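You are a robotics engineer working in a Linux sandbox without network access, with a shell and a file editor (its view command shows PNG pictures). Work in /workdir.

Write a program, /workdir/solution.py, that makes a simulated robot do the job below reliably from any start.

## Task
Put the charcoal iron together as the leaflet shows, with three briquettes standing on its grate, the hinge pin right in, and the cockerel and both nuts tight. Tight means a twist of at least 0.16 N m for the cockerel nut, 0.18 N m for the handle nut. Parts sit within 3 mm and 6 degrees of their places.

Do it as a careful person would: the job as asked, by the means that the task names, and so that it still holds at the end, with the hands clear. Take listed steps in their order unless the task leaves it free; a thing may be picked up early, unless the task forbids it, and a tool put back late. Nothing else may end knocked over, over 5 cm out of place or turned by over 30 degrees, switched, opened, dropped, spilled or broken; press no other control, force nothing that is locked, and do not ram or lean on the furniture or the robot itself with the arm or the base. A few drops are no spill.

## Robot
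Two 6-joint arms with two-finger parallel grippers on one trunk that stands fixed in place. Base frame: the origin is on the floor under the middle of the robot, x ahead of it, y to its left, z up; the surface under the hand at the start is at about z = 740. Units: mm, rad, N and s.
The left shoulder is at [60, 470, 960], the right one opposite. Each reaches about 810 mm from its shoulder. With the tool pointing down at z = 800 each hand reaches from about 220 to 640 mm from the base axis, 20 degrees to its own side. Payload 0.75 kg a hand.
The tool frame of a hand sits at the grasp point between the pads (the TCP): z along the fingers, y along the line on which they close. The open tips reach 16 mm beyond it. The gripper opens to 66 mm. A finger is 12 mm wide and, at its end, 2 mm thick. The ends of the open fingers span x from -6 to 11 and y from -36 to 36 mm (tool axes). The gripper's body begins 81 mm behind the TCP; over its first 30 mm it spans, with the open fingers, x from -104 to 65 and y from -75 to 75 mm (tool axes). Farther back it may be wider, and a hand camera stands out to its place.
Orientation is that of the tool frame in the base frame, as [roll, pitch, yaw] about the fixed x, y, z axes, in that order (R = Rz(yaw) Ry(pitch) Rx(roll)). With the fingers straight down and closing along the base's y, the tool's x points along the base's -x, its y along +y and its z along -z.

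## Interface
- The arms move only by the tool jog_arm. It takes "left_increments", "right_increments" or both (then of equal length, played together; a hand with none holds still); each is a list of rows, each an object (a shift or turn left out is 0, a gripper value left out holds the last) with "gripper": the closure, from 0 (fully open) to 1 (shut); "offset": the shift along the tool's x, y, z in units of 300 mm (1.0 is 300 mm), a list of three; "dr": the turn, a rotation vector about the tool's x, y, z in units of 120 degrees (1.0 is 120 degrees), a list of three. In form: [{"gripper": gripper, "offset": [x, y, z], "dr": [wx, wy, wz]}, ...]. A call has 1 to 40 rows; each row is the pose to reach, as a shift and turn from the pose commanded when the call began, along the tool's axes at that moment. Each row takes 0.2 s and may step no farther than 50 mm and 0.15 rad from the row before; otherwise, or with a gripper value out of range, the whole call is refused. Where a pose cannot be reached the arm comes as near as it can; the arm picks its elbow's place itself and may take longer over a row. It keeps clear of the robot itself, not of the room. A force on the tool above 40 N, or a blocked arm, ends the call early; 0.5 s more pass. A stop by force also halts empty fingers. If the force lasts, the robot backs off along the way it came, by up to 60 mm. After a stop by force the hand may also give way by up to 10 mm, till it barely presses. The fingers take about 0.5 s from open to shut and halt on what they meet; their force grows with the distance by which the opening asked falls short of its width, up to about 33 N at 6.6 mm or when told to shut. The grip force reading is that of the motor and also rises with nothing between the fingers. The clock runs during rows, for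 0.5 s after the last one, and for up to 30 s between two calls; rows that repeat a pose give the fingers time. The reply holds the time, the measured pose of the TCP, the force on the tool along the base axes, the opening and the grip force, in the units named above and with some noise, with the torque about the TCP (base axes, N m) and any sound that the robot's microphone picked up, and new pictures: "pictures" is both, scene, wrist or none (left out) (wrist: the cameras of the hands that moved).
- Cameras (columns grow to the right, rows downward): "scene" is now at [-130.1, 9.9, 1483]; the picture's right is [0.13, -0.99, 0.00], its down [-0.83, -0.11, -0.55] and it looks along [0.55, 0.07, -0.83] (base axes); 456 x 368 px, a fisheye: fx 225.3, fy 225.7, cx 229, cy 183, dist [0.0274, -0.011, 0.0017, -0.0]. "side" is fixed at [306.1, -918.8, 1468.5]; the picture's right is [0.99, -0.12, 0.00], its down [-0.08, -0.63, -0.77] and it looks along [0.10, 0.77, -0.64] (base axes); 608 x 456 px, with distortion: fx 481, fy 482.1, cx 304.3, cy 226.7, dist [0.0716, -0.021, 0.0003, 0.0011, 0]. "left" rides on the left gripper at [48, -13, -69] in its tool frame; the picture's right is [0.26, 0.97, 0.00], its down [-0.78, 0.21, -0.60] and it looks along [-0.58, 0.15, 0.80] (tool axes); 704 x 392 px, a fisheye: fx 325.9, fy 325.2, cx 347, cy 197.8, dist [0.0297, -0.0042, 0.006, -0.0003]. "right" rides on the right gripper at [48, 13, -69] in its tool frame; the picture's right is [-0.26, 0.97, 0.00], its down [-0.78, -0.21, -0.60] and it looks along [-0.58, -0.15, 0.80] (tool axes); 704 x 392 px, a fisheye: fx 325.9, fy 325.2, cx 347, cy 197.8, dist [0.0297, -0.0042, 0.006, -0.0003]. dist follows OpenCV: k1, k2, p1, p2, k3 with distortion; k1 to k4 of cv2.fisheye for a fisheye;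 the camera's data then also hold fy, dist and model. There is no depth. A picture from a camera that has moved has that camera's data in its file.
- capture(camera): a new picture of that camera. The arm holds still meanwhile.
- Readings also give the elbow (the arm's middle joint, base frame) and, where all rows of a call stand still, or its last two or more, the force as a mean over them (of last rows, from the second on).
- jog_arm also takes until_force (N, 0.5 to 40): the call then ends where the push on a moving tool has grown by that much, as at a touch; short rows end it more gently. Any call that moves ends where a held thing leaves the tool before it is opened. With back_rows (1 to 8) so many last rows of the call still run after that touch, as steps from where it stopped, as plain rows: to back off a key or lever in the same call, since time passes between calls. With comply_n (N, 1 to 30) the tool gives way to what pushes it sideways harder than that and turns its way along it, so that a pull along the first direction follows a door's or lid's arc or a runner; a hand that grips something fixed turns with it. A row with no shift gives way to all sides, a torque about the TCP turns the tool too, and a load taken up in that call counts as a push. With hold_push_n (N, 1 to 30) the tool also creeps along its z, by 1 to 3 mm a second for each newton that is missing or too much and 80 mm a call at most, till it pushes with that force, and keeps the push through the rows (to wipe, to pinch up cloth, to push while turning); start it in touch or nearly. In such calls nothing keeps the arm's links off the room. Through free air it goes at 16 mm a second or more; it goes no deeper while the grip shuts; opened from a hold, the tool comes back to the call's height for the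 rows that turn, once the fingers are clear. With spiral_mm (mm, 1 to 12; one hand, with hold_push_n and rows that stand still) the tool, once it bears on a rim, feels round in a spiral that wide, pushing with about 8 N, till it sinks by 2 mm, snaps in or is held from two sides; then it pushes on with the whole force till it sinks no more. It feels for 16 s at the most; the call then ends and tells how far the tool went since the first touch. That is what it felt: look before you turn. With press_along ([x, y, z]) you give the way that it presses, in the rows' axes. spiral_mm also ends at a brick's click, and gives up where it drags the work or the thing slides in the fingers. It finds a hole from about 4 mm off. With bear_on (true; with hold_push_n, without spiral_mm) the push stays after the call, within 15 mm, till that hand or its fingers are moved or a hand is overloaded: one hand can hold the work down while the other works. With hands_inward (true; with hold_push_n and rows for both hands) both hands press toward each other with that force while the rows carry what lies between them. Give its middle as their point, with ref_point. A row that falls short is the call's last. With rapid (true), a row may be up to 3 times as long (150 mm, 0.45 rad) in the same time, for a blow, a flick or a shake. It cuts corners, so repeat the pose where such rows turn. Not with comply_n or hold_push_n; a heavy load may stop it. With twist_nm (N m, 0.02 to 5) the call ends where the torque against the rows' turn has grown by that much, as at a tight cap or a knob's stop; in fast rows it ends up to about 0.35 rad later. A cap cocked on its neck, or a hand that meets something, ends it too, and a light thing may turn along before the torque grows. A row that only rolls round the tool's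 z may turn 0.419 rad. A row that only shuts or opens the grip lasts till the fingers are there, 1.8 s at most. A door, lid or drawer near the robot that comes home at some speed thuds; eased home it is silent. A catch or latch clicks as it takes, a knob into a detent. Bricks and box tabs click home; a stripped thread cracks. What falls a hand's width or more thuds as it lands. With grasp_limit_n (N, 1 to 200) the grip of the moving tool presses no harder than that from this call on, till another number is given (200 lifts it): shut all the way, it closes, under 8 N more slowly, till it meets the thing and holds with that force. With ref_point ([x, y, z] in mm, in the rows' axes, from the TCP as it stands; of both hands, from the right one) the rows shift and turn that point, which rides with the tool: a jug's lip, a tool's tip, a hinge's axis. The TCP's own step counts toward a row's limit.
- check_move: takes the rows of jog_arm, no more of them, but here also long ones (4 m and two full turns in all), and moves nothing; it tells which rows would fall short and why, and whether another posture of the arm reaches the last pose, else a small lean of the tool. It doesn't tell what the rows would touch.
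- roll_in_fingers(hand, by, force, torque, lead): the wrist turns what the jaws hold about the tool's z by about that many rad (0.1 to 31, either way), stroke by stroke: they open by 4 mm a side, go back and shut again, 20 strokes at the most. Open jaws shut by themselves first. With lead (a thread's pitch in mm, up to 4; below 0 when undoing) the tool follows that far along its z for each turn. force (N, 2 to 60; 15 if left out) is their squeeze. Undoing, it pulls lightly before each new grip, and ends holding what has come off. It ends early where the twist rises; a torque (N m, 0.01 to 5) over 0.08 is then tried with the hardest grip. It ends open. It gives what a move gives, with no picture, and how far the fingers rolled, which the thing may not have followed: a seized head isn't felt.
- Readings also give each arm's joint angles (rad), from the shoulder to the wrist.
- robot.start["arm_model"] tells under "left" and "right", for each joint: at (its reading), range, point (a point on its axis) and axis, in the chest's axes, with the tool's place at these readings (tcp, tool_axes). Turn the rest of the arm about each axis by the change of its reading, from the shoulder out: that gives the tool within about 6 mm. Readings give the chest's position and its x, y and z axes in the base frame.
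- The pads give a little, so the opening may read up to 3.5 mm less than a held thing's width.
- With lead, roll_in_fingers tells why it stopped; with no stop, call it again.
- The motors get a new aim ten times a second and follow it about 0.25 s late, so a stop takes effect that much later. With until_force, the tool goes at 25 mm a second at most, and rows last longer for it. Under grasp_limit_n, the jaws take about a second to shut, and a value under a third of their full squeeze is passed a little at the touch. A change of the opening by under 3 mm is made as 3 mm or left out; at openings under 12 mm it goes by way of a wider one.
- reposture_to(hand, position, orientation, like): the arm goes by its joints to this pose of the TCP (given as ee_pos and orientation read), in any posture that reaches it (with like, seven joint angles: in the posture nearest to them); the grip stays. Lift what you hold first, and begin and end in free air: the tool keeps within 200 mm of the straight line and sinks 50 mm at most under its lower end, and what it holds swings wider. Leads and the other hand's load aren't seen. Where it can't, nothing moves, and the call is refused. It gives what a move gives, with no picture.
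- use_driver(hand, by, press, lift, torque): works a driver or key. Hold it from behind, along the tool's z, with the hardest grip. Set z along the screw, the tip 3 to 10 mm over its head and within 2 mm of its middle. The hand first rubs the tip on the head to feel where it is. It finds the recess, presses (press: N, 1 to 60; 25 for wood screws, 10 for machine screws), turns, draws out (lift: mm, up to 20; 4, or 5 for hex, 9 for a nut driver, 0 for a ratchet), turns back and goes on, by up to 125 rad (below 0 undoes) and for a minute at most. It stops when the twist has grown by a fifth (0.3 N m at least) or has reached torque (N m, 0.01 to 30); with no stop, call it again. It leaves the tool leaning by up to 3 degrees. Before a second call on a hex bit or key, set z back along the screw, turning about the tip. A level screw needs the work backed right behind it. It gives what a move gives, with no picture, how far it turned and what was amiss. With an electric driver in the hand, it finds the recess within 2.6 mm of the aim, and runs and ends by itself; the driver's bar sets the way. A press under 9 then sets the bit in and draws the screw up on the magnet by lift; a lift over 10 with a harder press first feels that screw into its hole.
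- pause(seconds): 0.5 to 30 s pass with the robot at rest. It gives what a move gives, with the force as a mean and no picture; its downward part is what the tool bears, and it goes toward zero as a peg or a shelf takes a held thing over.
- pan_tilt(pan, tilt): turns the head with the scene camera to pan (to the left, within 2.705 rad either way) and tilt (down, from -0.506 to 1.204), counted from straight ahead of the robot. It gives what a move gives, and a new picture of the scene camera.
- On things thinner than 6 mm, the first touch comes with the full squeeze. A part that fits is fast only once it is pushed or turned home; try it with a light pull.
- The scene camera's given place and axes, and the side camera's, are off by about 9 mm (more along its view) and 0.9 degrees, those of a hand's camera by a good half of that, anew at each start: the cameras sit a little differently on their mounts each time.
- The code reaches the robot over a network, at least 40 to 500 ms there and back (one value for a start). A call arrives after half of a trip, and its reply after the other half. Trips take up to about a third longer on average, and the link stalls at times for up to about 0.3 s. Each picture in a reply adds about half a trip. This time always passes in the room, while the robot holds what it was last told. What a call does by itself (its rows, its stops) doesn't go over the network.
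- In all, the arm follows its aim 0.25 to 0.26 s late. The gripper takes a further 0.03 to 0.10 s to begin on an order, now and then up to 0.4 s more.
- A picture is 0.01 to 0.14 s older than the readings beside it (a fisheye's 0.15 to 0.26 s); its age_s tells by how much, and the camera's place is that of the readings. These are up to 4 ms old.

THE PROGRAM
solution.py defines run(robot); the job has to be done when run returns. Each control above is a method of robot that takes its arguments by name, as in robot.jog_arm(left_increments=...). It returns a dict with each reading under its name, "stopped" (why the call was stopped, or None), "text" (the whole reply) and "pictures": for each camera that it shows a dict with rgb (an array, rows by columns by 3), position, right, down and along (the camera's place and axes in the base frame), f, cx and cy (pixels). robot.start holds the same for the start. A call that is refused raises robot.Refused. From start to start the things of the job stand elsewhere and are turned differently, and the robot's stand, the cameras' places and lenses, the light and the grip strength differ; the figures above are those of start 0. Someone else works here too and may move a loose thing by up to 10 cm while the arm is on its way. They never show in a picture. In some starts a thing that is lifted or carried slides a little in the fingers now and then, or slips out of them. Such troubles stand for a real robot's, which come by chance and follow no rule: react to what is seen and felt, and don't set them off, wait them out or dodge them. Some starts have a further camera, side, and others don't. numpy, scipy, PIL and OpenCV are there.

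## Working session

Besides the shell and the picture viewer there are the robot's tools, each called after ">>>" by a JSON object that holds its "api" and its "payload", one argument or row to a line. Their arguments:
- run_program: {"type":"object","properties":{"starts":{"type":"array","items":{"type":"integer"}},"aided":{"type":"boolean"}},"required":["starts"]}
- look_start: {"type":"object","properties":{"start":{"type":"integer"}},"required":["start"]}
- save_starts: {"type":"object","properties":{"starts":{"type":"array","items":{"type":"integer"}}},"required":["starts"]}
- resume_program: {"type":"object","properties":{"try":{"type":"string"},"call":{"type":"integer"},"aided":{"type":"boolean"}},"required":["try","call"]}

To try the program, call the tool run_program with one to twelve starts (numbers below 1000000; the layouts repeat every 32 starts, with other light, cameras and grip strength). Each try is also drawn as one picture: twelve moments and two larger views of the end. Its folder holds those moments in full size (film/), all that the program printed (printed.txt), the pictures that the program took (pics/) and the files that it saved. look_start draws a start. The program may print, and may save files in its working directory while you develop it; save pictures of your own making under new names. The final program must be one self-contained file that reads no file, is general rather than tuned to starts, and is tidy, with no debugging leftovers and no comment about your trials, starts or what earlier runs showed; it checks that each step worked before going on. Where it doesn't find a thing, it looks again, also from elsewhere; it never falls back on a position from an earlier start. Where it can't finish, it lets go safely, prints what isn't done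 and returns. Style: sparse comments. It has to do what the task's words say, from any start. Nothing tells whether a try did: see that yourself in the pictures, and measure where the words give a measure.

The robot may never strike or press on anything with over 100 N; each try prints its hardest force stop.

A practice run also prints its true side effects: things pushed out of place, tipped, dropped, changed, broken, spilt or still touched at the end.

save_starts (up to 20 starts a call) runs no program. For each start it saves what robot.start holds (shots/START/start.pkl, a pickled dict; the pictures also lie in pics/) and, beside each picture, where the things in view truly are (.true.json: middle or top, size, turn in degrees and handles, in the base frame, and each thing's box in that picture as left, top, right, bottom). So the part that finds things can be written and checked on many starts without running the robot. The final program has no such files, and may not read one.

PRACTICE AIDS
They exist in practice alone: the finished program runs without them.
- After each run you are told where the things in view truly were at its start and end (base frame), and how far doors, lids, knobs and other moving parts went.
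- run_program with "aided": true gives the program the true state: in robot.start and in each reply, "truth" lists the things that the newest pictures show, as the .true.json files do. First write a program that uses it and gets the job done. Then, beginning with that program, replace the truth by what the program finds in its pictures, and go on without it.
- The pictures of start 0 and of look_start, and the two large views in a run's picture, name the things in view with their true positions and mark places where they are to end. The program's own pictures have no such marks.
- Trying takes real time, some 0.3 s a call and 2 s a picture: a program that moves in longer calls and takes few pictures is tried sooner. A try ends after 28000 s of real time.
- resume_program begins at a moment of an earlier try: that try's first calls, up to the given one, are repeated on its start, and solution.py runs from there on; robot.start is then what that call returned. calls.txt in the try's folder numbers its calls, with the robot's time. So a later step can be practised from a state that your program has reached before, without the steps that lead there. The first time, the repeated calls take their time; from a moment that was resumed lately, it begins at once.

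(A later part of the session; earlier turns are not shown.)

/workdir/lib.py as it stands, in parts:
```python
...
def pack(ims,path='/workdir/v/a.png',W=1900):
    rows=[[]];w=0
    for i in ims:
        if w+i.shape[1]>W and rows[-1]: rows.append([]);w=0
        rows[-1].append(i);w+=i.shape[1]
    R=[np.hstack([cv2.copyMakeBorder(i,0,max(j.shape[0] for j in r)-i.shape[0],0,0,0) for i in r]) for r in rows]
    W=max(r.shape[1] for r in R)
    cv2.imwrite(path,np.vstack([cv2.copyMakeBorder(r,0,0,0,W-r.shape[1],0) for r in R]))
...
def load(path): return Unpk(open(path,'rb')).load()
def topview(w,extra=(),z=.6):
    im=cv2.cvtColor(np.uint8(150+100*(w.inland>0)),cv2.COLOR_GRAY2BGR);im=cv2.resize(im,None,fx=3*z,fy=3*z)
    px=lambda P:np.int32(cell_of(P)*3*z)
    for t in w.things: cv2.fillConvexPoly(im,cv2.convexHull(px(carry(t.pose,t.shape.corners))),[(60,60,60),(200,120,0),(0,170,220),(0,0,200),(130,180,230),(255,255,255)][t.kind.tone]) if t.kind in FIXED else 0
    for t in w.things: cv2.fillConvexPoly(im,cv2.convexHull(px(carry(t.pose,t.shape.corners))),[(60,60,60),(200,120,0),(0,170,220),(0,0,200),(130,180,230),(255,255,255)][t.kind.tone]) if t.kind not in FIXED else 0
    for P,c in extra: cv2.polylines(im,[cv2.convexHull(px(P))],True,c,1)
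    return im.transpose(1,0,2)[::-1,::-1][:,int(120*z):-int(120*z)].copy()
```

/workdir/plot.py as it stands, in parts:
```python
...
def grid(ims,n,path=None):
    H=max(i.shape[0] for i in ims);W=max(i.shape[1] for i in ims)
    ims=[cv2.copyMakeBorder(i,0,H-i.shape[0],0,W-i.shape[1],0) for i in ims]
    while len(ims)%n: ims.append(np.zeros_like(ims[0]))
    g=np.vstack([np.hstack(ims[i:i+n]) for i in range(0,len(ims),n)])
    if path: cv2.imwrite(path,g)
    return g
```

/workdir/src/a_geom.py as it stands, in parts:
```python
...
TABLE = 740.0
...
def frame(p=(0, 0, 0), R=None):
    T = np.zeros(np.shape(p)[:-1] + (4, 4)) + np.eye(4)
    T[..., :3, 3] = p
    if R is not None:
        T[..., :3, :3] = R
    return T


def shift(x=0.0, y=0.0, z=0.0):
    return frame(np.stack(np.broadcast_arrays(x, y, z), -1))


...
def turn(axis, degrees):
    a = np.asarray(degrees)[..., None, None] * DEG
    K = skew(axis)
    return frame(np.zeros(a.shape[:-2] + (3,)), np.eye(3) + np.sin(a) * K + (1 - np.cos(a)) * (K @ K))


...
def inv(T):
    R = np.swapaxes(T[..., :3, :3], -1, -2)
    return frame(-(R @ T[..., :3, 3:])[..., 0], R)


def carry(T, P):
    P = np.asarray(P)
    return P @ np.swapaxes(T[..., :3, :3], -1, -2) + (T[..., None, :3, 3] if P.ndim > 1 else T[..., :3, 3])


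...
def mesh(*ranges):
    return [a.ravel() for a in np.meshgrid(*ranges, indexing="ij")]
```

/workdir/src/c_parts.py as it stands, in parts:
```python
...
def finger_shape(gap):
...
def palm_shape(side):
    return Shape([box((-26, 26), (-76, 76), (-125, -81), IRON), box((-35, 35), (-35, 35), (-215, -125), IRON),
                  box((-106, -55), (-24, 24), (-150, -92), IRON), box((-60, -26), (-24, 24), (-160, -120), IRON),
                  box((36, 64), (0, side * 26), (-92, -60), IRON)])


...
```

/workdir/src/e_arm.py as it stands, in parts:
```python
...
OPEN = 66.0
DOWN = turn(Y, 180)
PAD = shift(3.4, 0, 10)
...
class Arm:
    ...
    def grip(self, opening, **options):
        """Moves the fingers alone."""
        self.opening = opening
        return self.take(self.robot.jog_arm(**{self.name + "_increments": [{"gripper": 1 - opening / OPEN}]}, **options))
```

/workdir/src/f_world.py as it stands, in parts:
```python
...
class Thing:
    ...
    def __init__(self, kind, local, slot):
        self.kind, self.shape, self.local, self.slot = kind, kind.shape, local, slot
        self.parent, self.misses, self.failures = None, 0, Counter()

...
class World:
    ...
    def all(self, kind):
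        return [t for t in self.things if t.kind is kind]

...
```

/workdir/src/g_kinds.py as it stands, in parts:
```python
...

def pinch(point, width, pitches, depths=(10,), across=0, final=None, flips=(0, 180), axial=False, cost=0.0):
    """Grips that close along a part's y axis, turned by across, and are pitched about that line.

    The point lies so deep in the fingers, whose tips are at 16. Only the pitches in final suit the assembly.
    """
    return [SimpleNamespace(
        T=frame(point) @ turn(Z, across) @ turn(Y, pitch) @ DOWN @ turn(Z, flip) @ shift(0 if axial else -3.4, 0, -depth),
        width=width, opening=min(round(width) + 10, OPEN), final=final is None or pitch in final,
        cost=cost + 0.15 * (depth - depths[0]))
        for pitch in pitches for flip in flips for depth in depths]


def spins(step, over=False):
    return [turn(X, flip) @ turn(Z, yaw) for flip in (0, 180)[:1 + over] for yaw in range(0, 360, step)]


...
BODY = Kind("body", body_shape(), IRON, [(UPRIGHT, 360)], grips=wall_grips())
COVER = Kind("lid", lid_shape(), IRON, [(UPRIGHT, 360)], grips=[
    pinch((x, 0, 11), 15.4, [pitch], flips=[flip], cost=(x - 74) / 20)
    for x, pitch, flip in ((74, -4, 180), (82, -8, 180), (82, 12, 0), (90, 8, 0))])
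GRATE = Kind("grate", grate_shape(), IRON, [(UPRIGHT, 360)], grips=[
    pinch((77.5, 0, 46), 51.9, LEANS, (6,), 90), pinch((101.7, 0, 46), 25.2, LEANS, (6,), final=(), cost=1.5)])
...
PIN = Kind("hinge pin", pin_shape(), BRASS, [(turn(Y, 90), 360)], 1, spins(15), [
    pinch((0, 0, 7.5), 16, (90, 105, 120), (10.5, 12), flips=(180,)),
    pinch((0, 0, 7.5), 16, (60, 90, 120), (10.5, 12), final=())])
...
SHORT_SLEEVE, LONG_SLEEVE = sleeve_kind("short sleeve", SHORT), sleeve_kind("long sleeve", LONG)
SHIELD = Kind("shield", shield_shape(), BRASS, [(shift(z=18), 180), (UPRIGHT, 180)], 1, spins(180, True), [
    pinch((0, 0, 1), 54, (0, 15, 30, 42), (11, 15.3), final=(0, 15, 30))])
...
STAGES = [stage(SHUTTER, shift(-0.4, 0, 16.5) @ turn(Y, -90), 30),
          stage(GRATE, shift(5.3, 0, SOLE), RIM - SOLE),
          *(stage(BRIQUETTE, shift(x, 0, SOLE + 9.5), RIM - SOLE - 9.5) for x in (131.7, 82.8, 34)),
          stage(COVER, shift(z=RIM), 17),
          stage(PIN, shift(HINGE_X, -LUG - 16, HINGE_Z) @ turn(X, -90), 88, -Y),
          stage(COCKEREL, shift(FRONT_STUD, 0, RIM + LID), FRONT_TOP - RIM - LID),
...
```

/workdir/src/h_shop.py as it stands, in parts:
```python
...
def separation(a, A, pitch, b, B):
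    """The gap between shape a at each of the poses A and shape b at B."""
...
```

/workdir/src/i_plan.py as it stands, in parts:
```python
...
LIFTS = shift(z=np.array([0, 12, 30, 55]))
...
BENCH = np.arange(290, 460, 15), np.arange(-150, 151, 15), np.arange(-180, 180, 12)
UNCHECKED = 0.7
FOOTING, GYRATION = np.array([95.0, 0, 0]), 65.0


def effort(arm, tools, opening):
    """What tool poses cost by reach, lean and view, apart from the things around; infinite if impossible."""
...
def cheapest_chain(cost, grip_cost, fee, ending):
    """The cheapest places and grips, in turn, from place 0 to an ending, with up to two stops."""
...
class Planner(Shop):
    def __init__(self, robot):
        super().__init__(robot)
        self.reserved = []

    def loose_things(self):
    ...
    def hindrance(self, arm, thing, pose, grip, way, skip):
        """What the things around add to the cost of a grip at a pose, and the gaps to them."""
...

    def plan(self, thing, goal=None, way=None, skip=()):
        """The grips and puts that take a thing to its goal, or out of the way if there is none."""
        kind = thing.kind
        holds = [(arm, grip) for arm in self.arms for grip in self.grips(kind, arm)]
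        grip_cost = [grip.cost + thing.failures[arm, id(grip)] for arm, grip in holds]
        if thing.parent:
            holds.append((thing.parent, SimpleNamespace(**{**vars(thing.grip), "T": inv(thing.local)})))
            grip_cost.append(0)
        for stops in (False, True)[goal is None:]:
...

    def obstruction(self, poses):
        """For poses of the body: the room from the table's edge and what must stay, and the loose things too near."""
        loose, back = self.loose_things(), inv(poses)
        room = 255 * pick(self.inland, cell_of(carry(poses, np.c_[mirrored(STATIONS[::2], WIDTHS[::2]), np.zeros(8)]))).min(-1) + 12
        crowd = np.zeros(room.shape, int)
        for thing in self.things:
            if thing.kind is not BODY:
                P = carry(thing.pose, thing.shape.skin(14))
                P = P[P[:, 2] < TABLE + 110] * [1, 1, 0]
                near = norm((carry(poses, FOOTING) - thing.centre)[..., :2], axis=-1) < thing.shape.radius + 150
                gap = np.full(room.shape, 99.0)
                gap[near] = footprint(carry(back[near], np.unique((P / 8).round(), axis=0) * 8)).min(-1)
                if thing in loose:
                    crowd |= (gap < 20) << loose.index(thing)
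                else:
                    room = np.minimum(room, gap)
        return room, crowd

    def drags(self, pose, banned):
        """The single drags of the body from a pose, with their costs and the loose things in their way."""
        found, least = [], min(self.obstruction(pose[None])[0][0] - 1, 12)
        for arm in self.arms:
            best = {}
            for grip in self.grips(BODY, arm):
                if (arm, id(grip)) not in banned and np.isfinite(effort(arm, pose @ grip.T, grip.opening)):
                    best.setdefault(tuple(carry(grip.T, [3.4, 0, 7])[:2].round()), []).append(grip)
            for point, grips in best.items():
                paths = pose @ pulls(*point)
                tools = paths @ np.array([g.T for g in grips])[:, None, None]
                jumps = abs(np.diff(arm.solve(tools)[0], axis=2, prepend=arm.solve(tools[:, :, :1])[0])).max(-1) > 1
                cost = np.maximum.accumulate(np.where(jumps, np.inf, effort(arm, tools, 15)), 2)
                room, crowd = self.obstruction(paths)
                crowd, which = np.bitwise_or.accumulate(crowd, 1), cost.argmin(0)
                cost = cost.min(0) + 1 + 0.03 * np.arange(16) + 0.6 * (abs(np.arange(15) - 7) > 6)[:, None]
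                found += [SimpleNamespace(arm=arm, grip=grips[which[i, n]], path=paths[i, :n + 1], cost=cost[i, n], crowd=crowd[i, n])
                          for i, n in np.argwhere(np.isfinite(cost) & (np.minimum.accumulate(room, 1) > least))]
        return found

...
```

```bash
cd /workdir && cat lib.py rec.py t9.py t10.py t11.py; ls; ls runs | tail -20; cat solution.py | tail -40
```

```text
import pickle,json,glob,time,os,sys
from plot import plot,grid
for f in sorted(glob.glob('/workdir/src/*.py')): exec(compile(open(f).read(),f,'exec'))
def TRACE(*a): pass
np.set_printoptions(linewidth=200,suppress=True,precision=2)
TR=pickle.load(open('/workdir/truth0.pkl','rb'))
def gam(im,g=.6): return (255*(im/255.)**g).astype(np.uint8)
def pack(ims,path='/workdir/v/a.png',W=1900):
    rows=[[]];w=0
    for i in ims:
        if w+i.shape[1]>W and rows[-1]: rows.append([]);w=0
        rows[-1].append(i);w+=i.shape[1]
    R=[np.hstack([cv2.copyMakeBorder(i,0,max(j.shape[0] for j in r)-i.shape[0],0,0,0) for i in r]) for r in rows]
    W=max(r.shape[1] for r in R)
    cv2.imwrite(path,np.vstack([cv2.copyMakeBorder(r,0,0,0,W-r.shape[1],0) for r in R]))
def rpose(r,h): return frame(r[h+'_ee_pos'],Rotation.from_euler('xyz',r[h+'_orientation']).as_matrix())
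TN={'body':'charcoal iron body','lid':'iron lid','grate':'fire grate','briquette':'charcoal briquette','shutter':'air shutter','hinge pin':'hinge pin','cockerel':'cockerel nut','short sleeve':'short sleeve','long sleeve':'long sleeve','shield':'heat shield','handle':'wooden handle','nut':'handle nut'}
def draw(w,v,z=1.,things=None,g=.7):
    im=cv2.resize(gam(v.rgb,g)[...,::-1],None,fx=z,fy=z,interpolation=cv2.INTER_CUBIC);b=inv(w.camera(v))
    im=(im*(.6+.4/255*cv2.resize(v.free,im.shape[1::-1]))[...,None]).astype(np.uint8)
    for t in things or w.things:
        T=b@t.pose;e=(v.whole if t.parent is v.arm else v).edges_of(t.shape,T,[(o.shape,b@o.pose) for o in w.things if o is not t],pitch=3);uv=v.project(carry(T,e.P))
        for (x,y),r in zip((uv+.5)*z-.5,e.rim): cv2.circle(im,(int(x*16),int(y*16)),10,((0,0,255) if r else (0,255,0)) if t in v.seen else (255,0,0),-1,16,4)
    return im[::-1,::-1].copy()
def report(w,st):
    out=[];A=[];B=[]
    near=lambda t:min((np.array(x['centre']) for x in TR[st%32] if x['name']==TN.get(t.kind.name)),key=lambda c:norm(c-t.centre))
    ts=[t for t in w.things if t.kind.name in TN]
    D=np.array([t.centre-near(t) for t in ts]);C=np.array([np.r_[t.centre[:2]-[450,0],300] for t in ts])/300;ok=norm(D,axis=1)<18
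    M=np.linalg.lstsq(C[ok],D[ok],rcond=None)[0];R=D-C@M
    for k in [k for f in FAMILIES for k in f]:
        if len(w.all(k))<k.count: out.append(f'MISSING {k.name}')
        for t in w.all(k):
            if t in ts:
                d=R[ts.index(t)]
                out.append(f"{k.name[:3]}{100*getattr(t,'rating',0):.0f}"+(f' {np.round(d,0)}' if norm(d)>2.5 and not(k is NUT and norm(d)>30) else ''))
    return ' '.join(out)+f' off {M[2].round()}'
def load_log(run):
    L=pickle.load(open(f'/workdir/runs/{run}/log.pkl','rb'))
    fs={k:sorted(glob.glob(f'/workdir/runs/{run}/pics/*_{k}.png')) for k in('left','right','scene','side')}
    for l in L:
        for k,p in l['reply']['pictures'].items(): p['file']=fs[k].pop(0) if fs[k] else None
    return L
def with_rgb(l):
    r=dict(l['reply']);r['pictures']={k:dict(p,rgb=cv2.imread(p['file'])[...,::-1].copy()) for k,p in r['pictures'].items()};return r
def survey_log(run,n=14):
    L=load_log(run);w=Planner(SimpleNamespace(start=L[0]['reply']));V=[]
    for l in L[1:]:
        for k in l['reply']['pictures']:
            if k in('left','right') and len(V)<n:
                a=w.arms[k=='right'];a.take(with_rgb(l));V.append(w.open_view(a))
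    return w,V

class Pk(pickle.Pickler):
    def persistent_id(s,o):
        if isinstance(o,Kind): return 'K',o.name
        if isinstance(o,Shape):
            return next(('S',k.name) for k in KINDS if k.shape is o)
        if isinstance(o,View) or type(o).__name__=='Recorder': return 'N',''
        if isinstance(o,SimpleNamespace) and id(o) in GRIPID: return 'G',GRIPID[id(o)]
class Unpk(pickle.Unpickler):
    def find_class(s,m,n): return globals()[n] if n in('Job','Planner','Arm','Thing') else super().find_class(m,n)
    def persistent_load(s,p):
        K={k.name:k for k in KINDS}
        return K[p[1]] if p[0]=='K' else K[p[1]].shape if p[0]=='S' else K[p[1][0]].grips[p[1][1]] if p[0]=='G' else None
KINDS=[k for f in FAMILIES for k in f]+[STAND,LEAFLET]
GRIPID={id(g):(k.name,i) for k in KINDS for i,g in enumerate(k.grips)}
def dump(w,path):
    for a in w.arms: a.reply=dict(a.reply,pictures={})
    Pk(open(path,'wb')).dump(w)
def load(path): return Unpk(open(path,'rb')).load()
def topview(w,extra=(),z=.6):
    im=cv2.cvtColor(np.uint8(150+100*(w.inland>0)),cv2.COLOR_GRAY2BGR);im=cv2.resize(im,None,fx=3*z,fy=3*z)
    px=lambda P:np.int32(cell_of(P)*3*z)
    for t in w.things: cv2.fillConvexPoly(im,cv2.convexHull(px(carry(t.pose,t.shape.corners))),[(60,60,60),(200,120,0),(0,170,220),(0,0,200),(130,180,230),(255,255,255)][t.kind.tone]) if t.kind in FIXED else 0
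    for t in w.things: cv2.fillConvexPoly(im,cv2.convexHull(px(carry(t.pose,t.shape.corners))),[(60,60,60),(200,120,0),(0,170,220),(0,0,200),(130,180,230),(255,255,255)][t.kind.tone]) if t.kind not in FIXED else 0
    for P,c in extra: cv2.polylines(im,[cv2.convexHull(px(P))],True,c,1)
    return im.transpose(1,0,2)[::-1,::-1][:,int(120*z):-int(120*z)].copy()


import pickle,os,time
cv2.setNumThreads(1)
class Recorder:
    def __init__(s,robot,n=0):
        s.robot=robot;s.start=robot.start;s.Refused=robot.Refused;s.n=n;s.log=[];s.keep('start',{},robot.start)
    def keep(s,name,kw,r):
        r=dict(r);r['pictures']={k:{a:b for a,b in p.items() if a!='rgb'} for k,p in r.get('pictures',{}).items()}
        s.log.append(dict(n=s.n,name=name,kw=kw,reply=r))
    def __getattr__(s,name):
        def f(**kw):
            r=getattr(s.robot,name)(**kw);s.n+=1;s.keep(name,kw,r);return r
        return f
    def save(s): pickle.dump(s.log,open('log.pkl','wb'))
exec(open('/workdir/lib.py').read())
ims=[]
for st in sys.argv[1].split(','):
    w=load(f'worlds/{st}.pkl');b=w.all(BODY)[0];t0=time.time()
    bench=w.bench_costs();t1=time.time()
    D=w.plan_drags(b.pose,bench,set());t2=time.time()
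    i=np.unravel_index(bench.argmin(),bench.shape)
    end=D[-1].path[-1] if D else b.pose
    crowd=np.bitwise_or.reduce([d.crowd for d in D]) if D else 0
    L=[t for k,t in enumerate(w.loose_things()) if crowd>>k&1]
    print(st,f'{t1-t0:.0f} {t2-t1:.0f}s best',[int(r[k]) for r,k in zip(BENCH,i)],round(bench.min(),1),'from',carry(b.pose,FOOTING)[:2].round(),round(heading(b.pose[:,0])),'end',carry(end,FOOTING)[:2].round(),round(heading(end[:,0])),[(d.arm.name[0],d.grip.T[:2,3].round().tolist(),round(angle(d.grip.T[:3,2],-Z)),len(d.path),round(float(d.cost),1)) for d in D],[t.kind.name for t in L],flush=True)
    ims.append(topview(w,[(carry(d.path[-1],BODY.shape.corners),(0,150,0) if d is D[-1] else (255,0,255)) for d in D],.47))
    if len(sys.argv)>2:
        w.reserved=[carry(T,BODY.shape.corners*[1.1,1.3,1]) for d in D for T in d.path]
        def show(c): return ' '.join(f"{l.arm.name[0]}{angle((l.pose@l.grip.T)[:3,2],-Z):.0f}" for l in c) if c else 'NONE'
        out=[];t0=time.time()
        for t in L:
            c=w.plan(t);out.append(f'clear {t.kind.name} {show(c)}')
            if c: t.local=c[-1].pose
        b.local=end;w.reserved=[carry(end,BODY.shape.corners*[1.2,1.6,1])]
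        for s in STAGES:
            t=w.need(s.kind);t1=time.time();c=w.plan(t,end@s.seat,end@s.way@inv(end))
            if not c or len(c)>2 or time.time()-t1>2: out.append(f'{t.kind.name} {show(c)} {time.time()-t1:.0f}s')
            w.put(t,b,s.seat,.1,.1)
        print('    ',round(time.time()-t0),'; '.join(out),flush=True)
pack(ims,f'v/p{sys.argv[1][0]}.png')
exec(open('/workdir/lib.py').read())
def why(w,t,goal,way):
    for name,P,W in(('pick',t.pose,LIFTS),('goal',goal,way)):
        R=Counter()
        for a in w.arms:
            for g in w.grips(t.kind,a):
                if name=='goal' and not g.final: continue
                for S in t.kind.same:
                    if not np.isfinite(effort(a,P@S@g.T,g.opening)): continue
                    c,gaps=w.hindrance(a,t,P@S,g,W,())
                    k=min(gaps,key=gaps.get) if gaps else 'reach'
                    R[a.name[0],'ok' if np.isfinite(c) else k.kind.name if isinstance(k,Thing) else 'plat' if k is PLATFORM else k]+=1
        print('     ',t.kind.name,name,t.centre.round(),dict(R))
if __name__=='__main__':
  for arg in sys.argv[1:]:
    st,x,y,yaw=map(int,arg.split(','));w=load(f'worlds/{st}.pkl');b=w.all(BODY)[0]
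    end=shift(x,y,TABLE)@turn(Z,yaw)@frame(-FOOTING);print(arg)
    w.reserved=[carry(end,BODY.shape.corners*[1.2,1.6,1])]
    crowd=w.obstruction(end[None])[1][0]
    for t in [t for k,t in enumerate(w.loose_things()) if crowd>>k&1]: t.local=w.plan(t)[-1].pose
    b.local=end
    for s in STAGES:
        t=w.need(s.kind);way=end@s.way@inv(end);c=w.plan(t,end@s.seat,way)
        if not c: why(w,t,end@s.seat,way)
        w.put(t,b,s.seat,.1,.1)
print([(k.name,len(k.grips),len(w.grips(k,w.arms[0])),len([g for g in w.grips(k,w.arms[0]) if g.final])) for k in KINDS if k.grips])
exec(open('/workdir/lib.py').read())
def gp(g,T,obs,side=1):
    return [min(separation(sh,T,3,s,P).min() for s,P in obs) for sh in (finger_shape(round(g.opening)),palm_shape(side))]
if __name__=='__main__':
  print('lid')
  for x in (74,78,82,86,90,94,98):
    print(x,[ (p,f,round(float(gp(g,g.T[None],[(COVER.shape,np.eye(4))])[1]),1)) for p in(-16,-12,-8,-4,0,4,8,12,16) for f in(0,180) for g in pinch((x,0,11),15.4,(p,),flips=(f,)) if gp(g,g.T[None],[(COVER.shape,np.eye(4))])[1]>1])
  obs=[(BODY.shape,np.eye(4))]
  for s in STAGES:
    out=[]
    for i,g in enumerate(s.kind.grips):
        if not g.final: continue
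        r=[gp(g,s.way@s.seat@S@g.T,obs) for S in s.kind.same[::1 if len(s.kind.same)<13 else 2] if (s.seat@S@g.T)[2,2]<-.3]
        if r: out.append(f"{i}:"+'/'.join('%.0f'%v for v in max(r,key=min))+f"({sum(min(a,b-3)>1.5 for a,b in r)}/{len(r)})")
    print(s.kind.name,' '.join(out));obs.append((s.kind.shape,s.seat))
all6.sh
boxfit.py
cam.py
dev.py
ex0.py
kin.pkl
kin.py
lib.py
models.py
ob.pkl
par.json
pics
plot.py
rec.py
runs
shots
show.py
solution.py
src
start0
t1.py
t10.py
t11.py
t2.py
t3.py
t4.py
t5.py
t6.py
t7.py
t8.py
t9.py
truth0.pkl
v
worlds
x1.py
x2.py
008_start7
009_start7
010_start11
010_start16
011_start0
011_start1
011_start2
011_start3
012_start1
012_start12
012_start15
012_start18
012_start2
012_start23
012_start27
012_start4
012_start5
012_start6
012_start8
012_start9
        rows = max(norm(moves[:, :3], axis=1).max() / step, norm(moves[:, 3:], axis=1).max() / 0.125)
        return a + np.outer(eased(int(14 * rows) + 1), b - a)

    def follow(self, path, opening=None, rest=0, **options):
        for i in range(0, len(path), 22):
            last = i + 22 >= len(path)
            reply = self.play(path[i:i + 22], opening, rest * last, **(options if last else {}))
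            if reply["stopped"] or "out of reach" in reply["text"]:
                break
        return reply


import pickle,os,time
cv2.setNumThreads(1)
class Recorder:
    def __init__(s,robot,n=0):
        s.robot=robot;s.start=robot.start;s.Refused=robot.Refused;s.n=n;s.log=[];s.keep('start',{},robot.start)
    def keep(s,name,kw,r):
        r=dict(r);r['pictures']={k:{a:b for a,b in p.items() if a!='rgb'} for k,p in r.get('pictures',{}).items()}
        s.log.append(dict(n=s.n,name=name,kw=kw,reply=r))
    def __getattr__(s,name):
        def f(**kw):
            r=getattr(s.robot,name)(**kw);s.n+=1;s.keep(name,kw,r);return r
        return f
    def save(s): pickle.dump(s.log,open('log.pkl','wb'))
SURVEY=[(550,-570,1080,100,10,-60),(420,-440,1050,90,20,-120),(420,-370,1020,0,20,150),(310,-290,1110,10,20,120),(300,-150,1100,20,10,180),(480,-270,1080,-20,20,120),(580,-470,1040,-140,40,30)]
def run(robot):
    robot=Recorder(robot);t0=time.time()
    try:
        arms=[Arm(robot,'left',0),Arm(robot,'right',12)]
        def go(a,p,**k):
            s=a.side;x,y,z,yaw,lean,to=p
            if not a.in_step: a.regain_step()
            a.follow(a.between(a.goal,a.solve(shift(x,y*s,z)@attitude(yaw*s,lean,to*s))[0],45),**k)
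        for a in arms: go(a,(260,-500,1080,0,0,0))
        for a in arms:
            for p in SURVEY: go(a,p,rest=3,pictures='wrist')
            go(a,(260,-500,1080,0,0,0))
        print(round(time.time()-t0))
    finally: robot.save()
```

View /workdir/start0/pics/000_side.png

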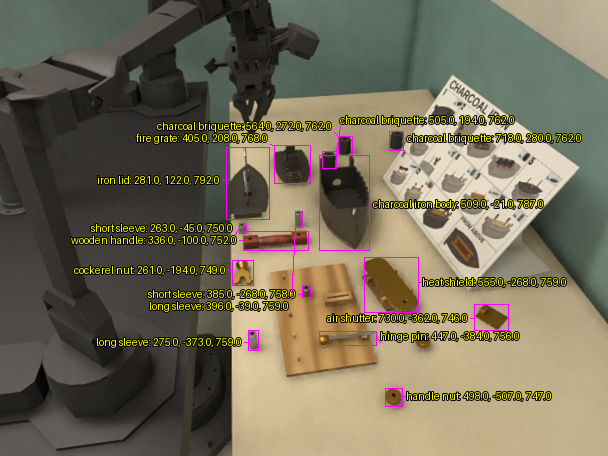

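```bash
cd /workdir && ls v | head -80 | tr '\n' ' '; python3 -c "
import pickle
T=pickle.load(open('truth0.pkl','rb'))
for x in T[0]: print({k:v for k,v in x.items() if k!='box'})
"; cat runs/012_start1/printed.txt | tail -5
```

```text
3r.png 7r.png a.png a0.png a1.png b.png p1.png p9.png s1.png s12.png s15.png s18.png s2.png s23.png s27.png s4.png s5.png s6.png s8.png s9.png {'name': 'charcoal iron body', 'centre': [509.0, -21.0, 787.0], 'size': [242.0, 108.0, 95.0], 'yaw': -89.0, 'tilt': 0, 'foot_top_z': [740.0, 835.0]}
{'name': 'air shutter', 'centre': [730.0, -362.0, 746.0], 'size': [12.0, 42.0, 46.0], 'yaw': -52.0, 'tilt': 90, 'foot_top_z': [740.0, 752.0]}
{'name': 'fire grate', 'centre': [405.0, 208.0, 768.0], 'size': [160.0, 97.0, 56.0], 'yaw': -88.0, 'tilt': 0, 'foot_top_z': [740.0, 796.0]}
{'name': 'charcoal briquette', 'centre': [564.0, 272.0, 762.0], 'size': [33.0, 38.0, 44.0], 'yaw': -112.0, 'tilt': 0, 'foot_top_z': [740.0, 784.0]}
{'name': 'charcoal briquette', 'centre': [718.0, 280.0, 762.0], 'size': [33.0, 38.0, 44.0], 'yaw': 152.0, 'tilt': 0, 'foot_top_z': [740.0, 784.0]}
{'name': 'charcoal briquette', 'centre': [505.0, 194.0, 762.0], 'size': [33.0, 38.0, 44.0], 'yaw': -104.0, 'tilt': 0, 'foot_top_z': [740.0, 784.0]}
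{'name': 'iron lid', 'centre': [281.0, 122.0, 792.0], 'size': [241.0, 108.0, 103.0], 'yaw': 88.0, 'tilt': 0, 'foot_top_z': [740.0, 843.0]}
{'name': 'hinge pin', 'centre': [447.0, -384.0, 756.0], 'size': [16.0, 16.0, 104.0], 'yaw': -88.0, 'tilt': 90, 'foot_top_z': [748.0, 764.0]}
{'name': 'heat shield', 'centre': [555.0, -268.0, 759.0], 'size': [148.0, 54.0, 2.0], 'yaw': -74.0, 'tilt': 0, 'foot_top_z': [758.0, 760.0]}
{'name': 'wooden handle', 'centre': [336.0, -100.0, 752.0], 'size': [144.0, 24.0, 24.0], 'yaw': 0.0, 'tilt': 0, 'foot_top_z': [740.0, 764.0]}
{'name': 'short sleeve', 'centre': [385.0, -268.0, 758.0], 'size': [16.0, 16.0, 20.0], 'yaw': 129.0, 'tilt': 0, 'foot_top_z': [748.0, 768.0]}
{'name': 'long sleeve', 'centre': [275.0, -373.0, 759.0], 'size': [16.0, 16.0, 38.0], 'yaw': -145.0, 'tilt': 0, 'foot_top_z': [740.0, 778.0]}
{'name': 'short sleeve', 'centre': [263.0, -45.0, 750.0], 'size': [16.0, 16.0, 20.0], 'yaw': 0.0, 'tilt': 0, 'foot_top_z': [740.0, 760.0]}
{'name': 'long sleeve', 'centre': [396.0, -39.0, 759.0], 'size': [16.0, 16.0, 38.0], 'yaw': 83.0, 'tilt': 0, 'foot_top_z': [740.0, 778.0]}
{'name': 'cockerel nut', 'centre': [261.0, -194.0, 749.0], 'size': [41.0, 25.0, 54.0], 'yaw': 0.0, 'tilt': 100, 'foot_top_z': [731.0, 766.0]}
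{'name': 'handle nut', 'centre': [498.0, -507.0, 747.0], 'size': [26.0, 25.0, 15.0], 'yaw': 132.0, 'tilt': 0, 'foot_top_z': [740.0, 755.0]}
144
```

```bash
cd /workdir && export OMP_NUM_THREADS=1 && python3 - <<'E'
import re
p='src/g_kinds.py';s=open(p).read()
s=s.replace('''def pinch(point,''','''class Grip:
    """The tool's pose T in a part's frame. Only a final grip suits the assembly; the others serve to move the part."""

    def __init__(self, T, width, final=True, cost=0.0, pads=PAD):
        self.T, self.width, self.final, self.cost, self.pads = T, width, final, cost, pads
        self.opening = min(round(width) + 10, OPEN)


def pinch(point,''',1)
a=s.index('    The point lies so deep');b=s.index('def spins')
s=s[:a]+'''    The point lies so deep in the fingers, whose tips are at 16. The pitches in final suit the assembly.
    """
    pads = [shift(0 if axial else 3.4, 0, depth) for depth in depths]
    return [Grip(frame(point) @ turn(Z, across) @ turn(Y, pitch) @ DOWN @ turn(Z, flip) @ inv(P), width,
                 final is None or pitch in final, cost + 0.15 * (P[2, 3] - depths[0]), P)
            for pitch in pitches for flip in flips for P in pads]


'''+s[b:]
open(p,'w').write(s)

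p='src/f_world.py';s=open(p).read()
s=s.replace("self.parent, self.misses, self.failures = None, 0, Counter()","self.parent, self.grip, self.misses = None, None, 0")
open(p,'w').write(s)

p='src/i_plan.py';s=open(p).read()
s=s.replace("        self.reserved = []\n","        self.reserved, self.failures = [], Counter()\n")
a=s.index('    def plan(self');b=s.index('    def obstruction')
s=s[:a]+'''    def plan(self, thing, goal, way=None, skip=()):
        """The grips and puts that take a thing to its goal or, if no way in is given, aside to wait for that."""
        kind = thing.kind
        holds = [(arm, grip) for arm in self.arms for grip in self.grips(kind, arm)]
        grip_cost = [grip.cost + self.failures[arm, grip] for arm, grip in holds]
        if thing.parent:
            holds.append((thing.parent, Grip(inv(thing.local), thing.grip.width, thing.grip.final)))
            grip_cost.append(0)
        for stops in (False, True)[way is None:]:
            spots, fees = self.spots(thing) if stops else (np.zeros((0, 4, 4)), np.zeros(0))
            poses = np.concatenate([[thing.pose, goal], spots])[:, None] @ kind.same
            cost = np.stack([effort(arm, poses @ grip.T, grip.opening) for arm, grip in holds], -1)
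            cost[1, :, [not grip.final for _, grip in holds]] = np.inf
            cost, checked = cost + UNCHECKED, {}
            if thing.parent:
                cost[0], cost[0, 0, -1], checked[0, 0, len(holds) - 1] = np.inf, 0, {}
            least, fee = cost.min(1), np.r_[np.inf, np.inf, fees]
            ending = np.r_[np.inf, 0, fees + np.inf]
            if way is None:
                ending = fee + (least + np.minimum(least[1], 2 + RELAY.get(kind, 3)))[:, :len(holds) - bool(thing.parent)].min(1)
            for _ in range(500):
                total, chain = cheapest_chain(least, np.array(grip_cost), fee, ending)
                chain = [(place, cost[place, :, hold].argmin(), hold) for place, hold in chain]
                fresh = [link for link in chain if link not in checked]
                if total > (40 if stops else 6.5):
                    break
                if not fresh:
                    return [SimpleNamespace(arm=holds[h][0], grip=holds[h][1], same=kind.same[s], pose=poses[p, s],
                                            gaps=checked[p, s, h]) for p, s, h in chain]
                p, s, h = fresh[0]
                extra, checked[p, s, h] = self.hindrance(holds[h][0], thing, poses[p, s], holds[h][1], way if p == 1 else LIFTS, skip)
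                cost[p, s, h] += extra - UNCHECKED
                least[p, h] = cost[p, :, h].min()
        return None

    def bench_costs(self, steps):
        """What these steps of the assembly would cost with the body at each pose of a grid."""
        x, y, yaw = mesh(*BENCH)
        poses = shift(x, y, TABLE) @ turn(Z, yaw) @ frame(-FOOTING)
        room, crowd = self.obstruction(poses)
        total = np.where(room > 6, 0.0, np.inf)
        for step in sorted(steps, key=lambda s: s.kind not in (COVER, SHIELD, PIN)):
            kind, live = step.kind, np.isfinite(total)
            built = [(BODY.shape, np.eye(4))] + [(s.kind.shape, s.seat) for s in STAGES[:step.number]]
            things = [t for t in self.all(kind) if t.parent is None]
            costs = []
            for arm in self.arms:
                grips = np.array([g.T for g in self.grips(kind, arm) if g.final])
                pick_up = np.mean([np.minimum(effort(arm, (t.pose @ kind.same)[:, None] @ grips, 30).min(0), 1 + RELAY.get(kind, 3))
                                   for t in things] or np.zeros((1, len(grips))), 0)
                holds = step.way[0] @ step.seat @ kind.same[::1 + len(kind.same) // 20, None] @ grips
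                holds, pick_up = holds.reshape(-1, 4, 4), np.tile(pick_up, len(holds))
                hand = finger_shape(kind.grips[0].opening), palm_shape(arm.side)
                use = np.flatnonzero((holds[:, 2, 2] < (-0.9 if kind in (SHORT_SLEEVE, LONG_SLEEVE) else -0.3))
                                     & (np.min([separation(part, holds, 8, *other) for part in hand for other in built], 0) > 2))
                use = use[::1 + len(use) // 14]
                tools = poses[live, None, None] @ np.stack([holds[use], step.way[-1] @ inv(step.way[0]) @ holds[use]])
                costs.append((effort(arm, tools, 30).max(1) + pick_up[use]).min(1))
            total[live] += np.min(costs, 0)
        total = (total - total.min()).reshape([len(r) for r in BENCH])
        return total + 0.4 * uniform_filter(np.minimum(total, 20), 3, mode=("nearest", "nearest", "wrap"))

'''+s[b:]
s=s.replace("UNCHECKED = 0.7\n","UNCHECKED = 0.7\nRELAY = {COVER: 16, SHIELD: 16, GRATE: 6}  # what it costs to set a part down and take it anew\n")
s=s.replace("if (arm, id(grip)) not in banned and","if (arm, grip) not in banned and")
open(p,'w').write(s)
p='src/g_kinds.py';s=open(p).read()
s+='''
for n, step in enumerate(STAGES): step.number = n
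'''
open(p,'w').write(s)
E
cat > t12.py <<'E'
exec(open('/workdir/lib.py').read())
ims=[]
for st in sys.argv[1].split(','):
    w=load(f'worlds/{st}.pkl');w.failures=Counter();t0=time.time()
    bench=w.bench_costs(STAGES)
    o=[]
    for k in np.argsort(bench.min((0,1)))[:7]:
        i=np.unravel_index(bench[:,:,k].argmin(),bench.shape[:2]);o.append(f"({BENCH[0][i[0]]},{BENCH[1][i[1]]},{BENCH[2][k]}){bench[i][k]:.1f}")
    print(st,round(time.time()-t0),(bench<8).sum(),' '.join(o))
    i=np.unravel_index(bench.argmin(),bench.shape);end=shift(BENCH[0][i[0]],BENCH[1][i[1]],TABLE)@turn(Z,BENCH[2][i[2]])@frame(-FOOTING)
    ims.append(topview(w,[(carry(end,BODY.shape.corners),(0,150,0))],.47))
pack(ims,'v/a.png')
E
python3 t12.py 1,2,4,5,6,8,9,12,15,18,23,27
```

```text
1 3 57 (290,-30,84)2.8 (290,-30,72)2.9 (290,-45,-132)3.9 (290,-45,-144)5.9 (290,-60,-120)6.0 (320,-75,-108)6.0 (335,-45,60)7.9
2 3 101 (290,-30,84)3.1 (290,-30,72)3.3 (290,-45,-132)3.7 (290,-30,-144)5.6 (365,-30,-96)5.8 (290,-60,-120)6.0 (290,45,96)6.5
4 3 38 (290,-30,84)3.1 (290,-30,72)3.5 (290,-45,-132)7.5 (290,30,96)7.8 (290,0,144)8.4 (290,-30,156)8.6 (395,-45,-24)8.9
5 2 53 (290,-30,-132)2.2 (290,30,84)3.2 (290,-30,-144)3.8 (290,30,96)4.9 (290,15,72)5.8 (290,-45,-120)5.9 (290,0,144)5.9
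6 2 50 (290,-45,84)2.8 (290,-45,72)3.0 (290,-45,-132)6.6 (290,45,96)7.1 (290,0,144)8.0 (290,-30,-144)8.3 (290,-15,156)8.6
8 2 28 (290,-30,-132)1.6 (290,-30,-144)3.1 (290,-45,-120)5.5 (290,30,84)7.6 (290,-15,72)7.8 (290,30,-156)8.4 (290,45,96)9.3
9 2 88 (290,-30,84)3.4 (290,-30,72)3.5 (290,-45,-132)3.6 (290,-60,-120)5.6 (290,-30,-144)6.1 (290,45,96)6.7 (350,-30,-96)6.7
12 2 45 (290,-30,84)2.9 (290,-30,72)3.2 (290,-45,-132)7.3 (290,0,144)8.1 (290,45,96)8.4 (290,-15,156)8.5 (335,-60,60)8.9
15 2 8 (290,15,72)6.9 (290,15,-144)7.7 (290,15,-132)7.8 (320,75,84)7.9 (290,75,96)8.2 (290,30,-156)10.0 (290,0,-120)10.2
18 3 41 (290,-45,84)2.8 (290,-45,72)3.1 (335,-45,60)6.6 (290,-45,-132)8.8 (290,-30,156)8.9 (290,0,144)9.0 (290,45,96)9.5
23 3 65 (290,-45,84)2.7 (290,-60,72)2.8 (290,45,96)7.2 (290,-45,-132)7.7 (335,-60,60)7.9 (290,-30,156)8.7 (290,0,144)8.9
27 2 32 (290,45,84)4.0 (290,45,96)5.3 (290,15,72)6.2 (290,-30,-132)7.2 (290,-30,-144)8.2 (290,-15,-120)9.8 (290,45,144)9.9
```

View /workdir/v/a.png

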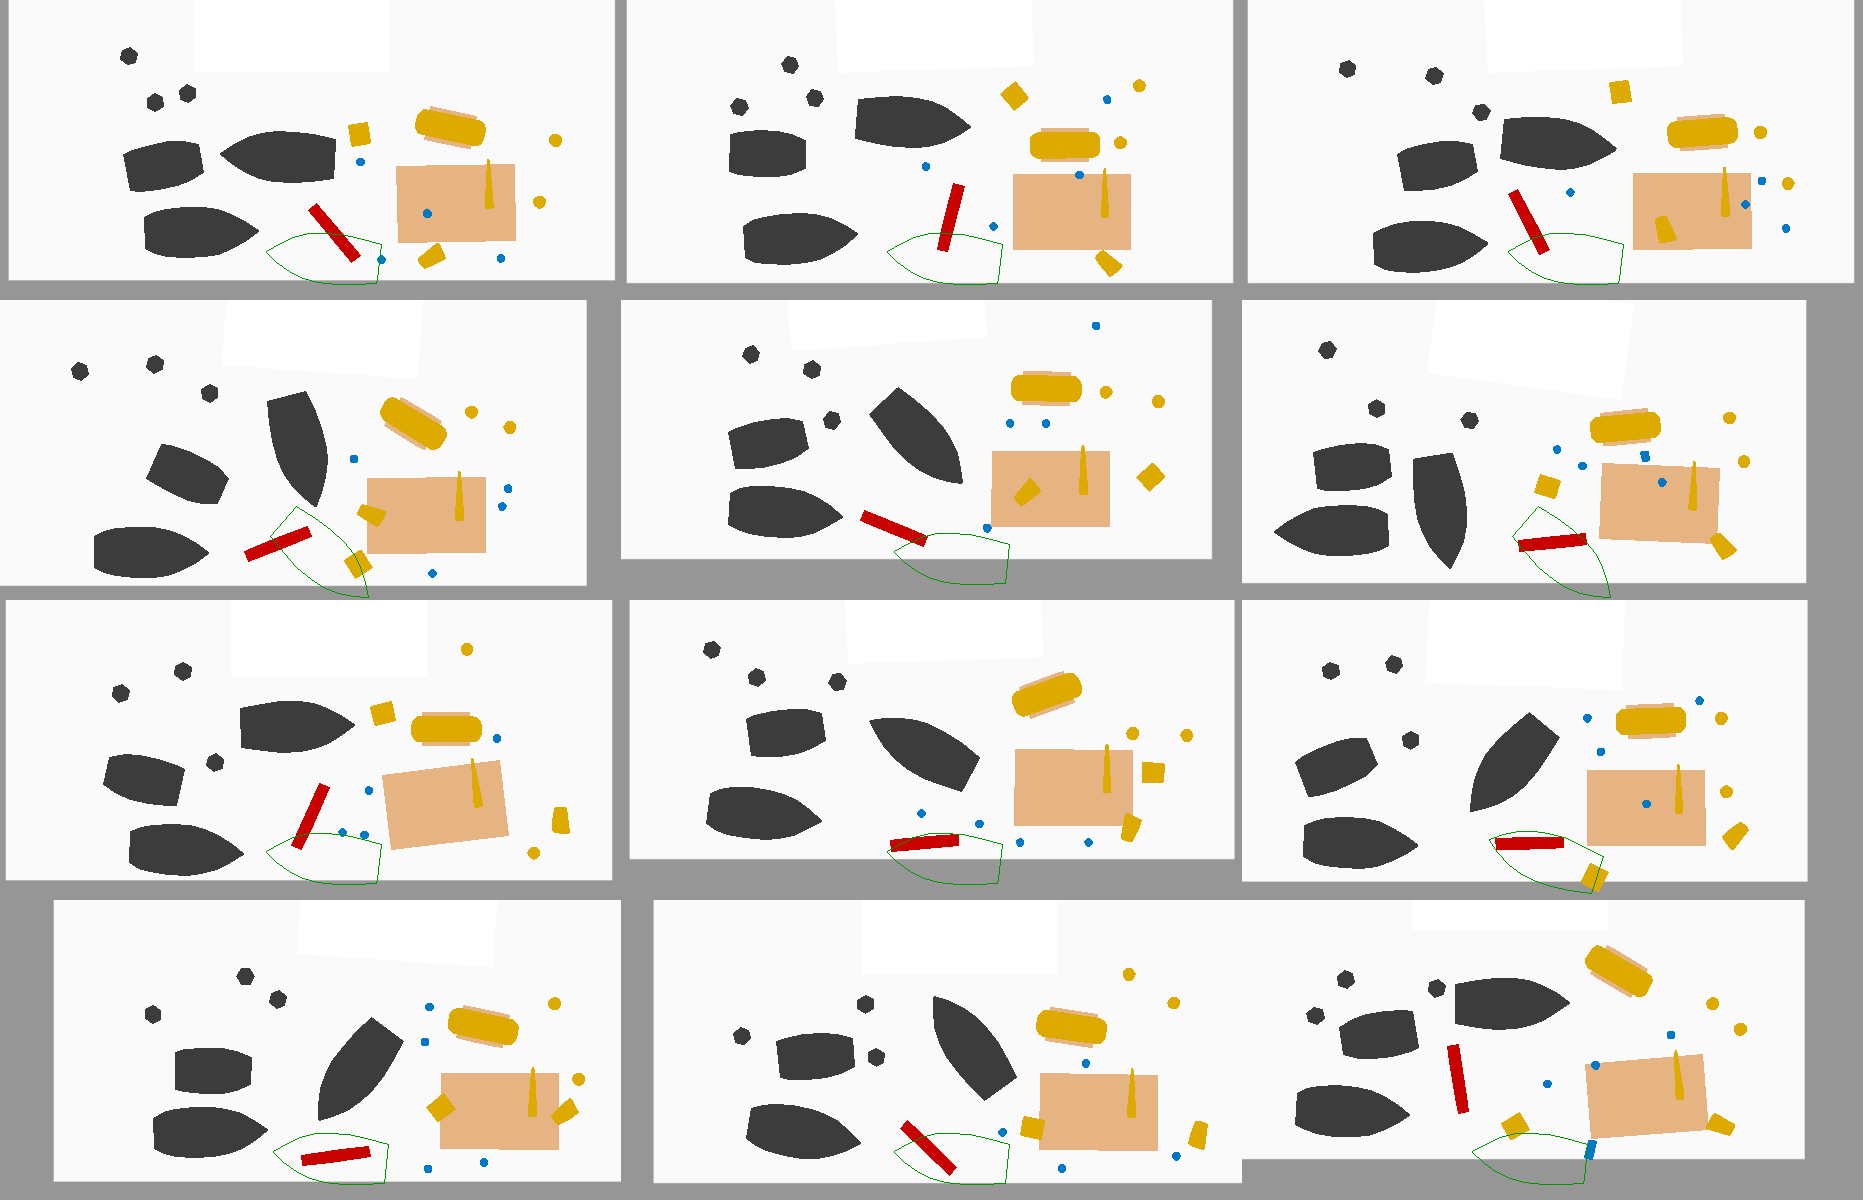

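```bash
cd /workdir && export OMP_NUM_THREADS=1 && sed -i 's/total = np.where(room > 6, 0.0, np.inf)/total = np.where(room > 12, 0.0, np.inf)/' src/i_plan.py && cat > t13.py <<'E'
exec(open('/workdir/lib.py').read())
import inspect
w=load(f'worlds/{sys.argv[1]}.pkl');w.failures=Counter()
src=open('src/i_plan.py').read();a=src.index('    def bench_costs');b=src.index('    def obstruction')
code=src[a:b].replace('total = np.where(room > 12, 0.0, np.inf)','total = np.zeros(len(poses));PER={}').replace('total[live] += np.min(costs, 0)','PER[step.number]=np.array(costs)').replace('total = (total - total.min())','return PER;total = (total - total.min())')
import textwrap;exec(textwrap.dedent(code))
PER=bench_costs(w,STAGES);x,y,yaw=mesh(*BENCH)
print('                ',' '.join(s.kind.name[:5].ljust(5) for s in STAGES))
for p in [(290,-30,84),(320,-30,84),(335,-45,84),(350,-60,84),(350,-75,84),(365,-75,84),(350,-45,60),(350,-45,108),(365,-30,-96),(365,-45,-84),(350,-45,-120),(380,-45,0),(380,-45,-180),(350,-45,144),(350,-45,36)]:
    i=np.flatnonzero((x==p[0])&(y==p[1])&(yaw==p[2]))[0]
    print(str(p).ljust(16),' '.join(('lr'[PER[n][:,i].argmin()]+'%.1f'%PER[n][:,i].min()).ljust(5) for n in range(len(STAGES))),'%.1f'%sum(PER[n][:,i].min() for n in PER))
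E
python3 t13.py 1; python3 t13.py 15
```

```text
                 shutt grate briqu briqu briqu lid   hinge cocke short short shiel long  long  handl nut   nut  
(290, -30, 84)   r4.9  l0.7  l2.1  l1.7  l1.4  l0.5  r2.0  l4.2  r0.6  r0.7  r0.6  r0.5  r0.8  r0.5  r0.5  r0.7  22.3
(320, -30, 84)   r4.9  l0.7  l2.6  l1.7  l1.4  l0.6  linf  l4.2  r0.6  r0.7  r0.6  r0.5  r0.7  r0.6  r0.5  r1.0  inf
(335, -45, 84)   r4.9  l0.8  l3.2  l1.7  l1.4  l0.6  linf  l4.3  r0.6  r0.7  r0.6  r0.5  r0.7  r0.6  r0.5  r0.8  inf
(350, -60, 84)   r4.8  l1.2  l3.7  l1.8  l1.5  l1.0  linf  l4.3  r0.6  r0.7  r0.6  r0.5  r0.7  r0.5  r0.5  r0.7  inf
(350, -75, 84)   r4.8  l1.4  r4.4  l1.8  l1.7  r17.2 linf  l4.3  r0.6  r0.6  r0.6  r0.5  r0.6  r0.5  r0.5  r0.6  inf
(365, -75, 84)   r4.8  l1.6  r4.4  l1.8  l2.2  r17.3 linf  l4.4  r0.6  r0.7  r0.6  r0.5  r0.6  r0.5  r0.5  r0.7  inf
(350, -45, 60)   r5.4  l0.7  l3.6  l1.8  l1.5  l0.9  r1.8  l4.4  r0.6  r0.7  r0.6  r0.4  r1.0  r0.6  r0.5  r1.4  25.9
(350, -45, 108)  r4.8  r7.3  l3.2  l1.7  l1.6  l0.9  linf  l4.2  r0.6  r0.9  r0.6  r0.5  r0.6  r0.6  r0.5  r0.8  inf
(365, -30, -96)  l4.8  l0.8  l1.4  l1.3  l2.2  l0.7  r2.3  r4.2  r1.2  r0.6  r0.8  r0.8  r0.5  r0.8  l4.4  r0.5  27.3
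(365, -45, -84)  l4.9  l0.9  l1.4  l1.4  l2.2  l0.8  r1.9  r4.2  r1.0  r0.6  r0.7  r1.1  r0.5  r0.7  l4.4  r0.5  27.0
(350, -45, -120) l4.9  l0.7  l1.4  l1.4  l2.2  l0.9  l4.9  r4.2  r1.1  r0.6  r0.7  r0.8  r0.5  r0.6  linf  r0.5  inf
(380, -45, 0)    linf  l0.7  l1.5  l1.4  l2.3  l1.5  r1.7  linf  r0.7  r1.0  r0.7  r0.5  r0.7  r0.7  r0.5  linf  inf
(380, -45, -180) linf  l0.9  r4.3  l1.9  l1.9  r17.3 l4.9  r4.2  r0.7  r0.6  r0.7  r1.2  r0.5  r0.7  linf  r0.5  inf
(350, -45, 144)  r5.1  l1.3  l3.3  l1.7  l1.4  l0.7  linf  l4.2  r0.8  r0.6  r0.7  r0.5  r0.5  r0.6  r0.6  r0.6  inf
(350, -45, 36)   linf  l1.1  r4.4  r4.3  l2.2  r17.3 r1.8  linf  r0.6  r0.7  r0.6  r0.5  r0.7  r0.6  r0.5  r1.2  inf
                 shutt grate briqu briqu briqu lid   hinge cocke short short shiel long  long  handl nut   nut  
(290, -30, 84)   r2.1  l0.6  l2.3  l1.7  l1.2  l0.7  r1.9  l4.2  r0.6  r0.7  r0.9  r2.5  r2.6  l0.7  r0.5  r0.7  24.1
(320, -30, 84)   r2.1  l0.7  l2.6  l1.7  l1.2  l0.7  linf  l4.2  r0.6  r0.8  r0.9  r2.5  r2.6  l0.7  r0.5  r1.0  inf
(335, -45, 84)   r2.1  l0.8  l3.2  l1.7  l1.3  l0.7  linf  l4.3  r0.6  r0.7  r0.9  r2.5  r2.6  r0.8  r0.5  r0.9  inf
(350, -60, 84)   r2.1  l1.2  l3.6  l1.8  l1.4  l1.1  linf  l4.3  r0.6  r0.7  r0.9  r2.5  r2.6  r0.8  r0.5  r0.8  inf
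(350, -75, 84)   r2.1  l1.4  r4.3  l1.8  l1.6  r17.2 linf  l4.3  r0.6  r0.7  r0.8  r2.5  r2.6  r0.7  r0.5  r0.6  inf
(365, -75, 84)   r2.1  l1.5  r4.3  l1.8  l2.1  r17.3 linf  l4.4  r0.6  r0.7  r0.8  r2.5  r2.5  r0.7  r0.5  r0.7  inf
(350, -45, 60)   r2.8  l0.7  l3.5  l1.8  l1.4  l1.0  r1.7  l4.4  r0.6  r0.7  r1.0  r2.5  r2.8  r0.9  r0.5  r1.4  27.7
(350, -45, 108)  r2.1  r7.3  l3.2  l1.8  l1.6  l1.5  linf  l4.2  r0.6  r0.9  r0.8  r2.5  r2.5  r0.7  r0.5  r0.8  inf
(365, -30, -96)  l4.8  l0.8  l1.3  l1.2  l2.2  l0.8  r2.1  r4.2  r1.2  r0.7  r0.9  r2.8  r2.5  r0.8  l4.4  r0.5  31.1
(365, -45, -84)  l4.9  l1.0  l1.3  l1.2  l2.2  l0.8  r1.8  r4.2  r1.0  r0.6  r0.8  r2.9  r2.5  r0.7  l4.4  r0.5  30.8
(350, -45, -120) l4.9  l0.8  l1.3  l1.3  l2.2  l0.9  l4.9  r4.2  r1.1  r0.6  r1.1  r2.8  r2.5  r0.9  linf  r0.5  inf
(380, -45, 0)    linf  l0.7  l1.4  l1.3  l2.3  l1.6  r1.6  linf  r0.7  r1.0  r0.8  r2.5  r2.6  r0.7  r0.5  linf  inf
(380, -45, -180) linf  l1.0  r4.3  l1.9  l1.8  r17.3 l4.9  r4.2  r0.8  r0.6  r0.8  r3.0  r2.6  r0.7  linf  r0.6  inf
(350, -45, 144)  r2.5  l1.6  l3.2  l1.7  l1.3  l0.8  linf  l4.2  r0.8  r0.6  r0.8  r2.5  r2.5  r0.7  r0.6  r0.6  inf
(350, -45, 36)   linf  l1.2  r4.4  r4.3  l2.1  r17.3 r1.7  linf  r0.6  r0.7  r1.0  r2.5  r2.7  r0.9  r0.5  r1.2  inf
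```

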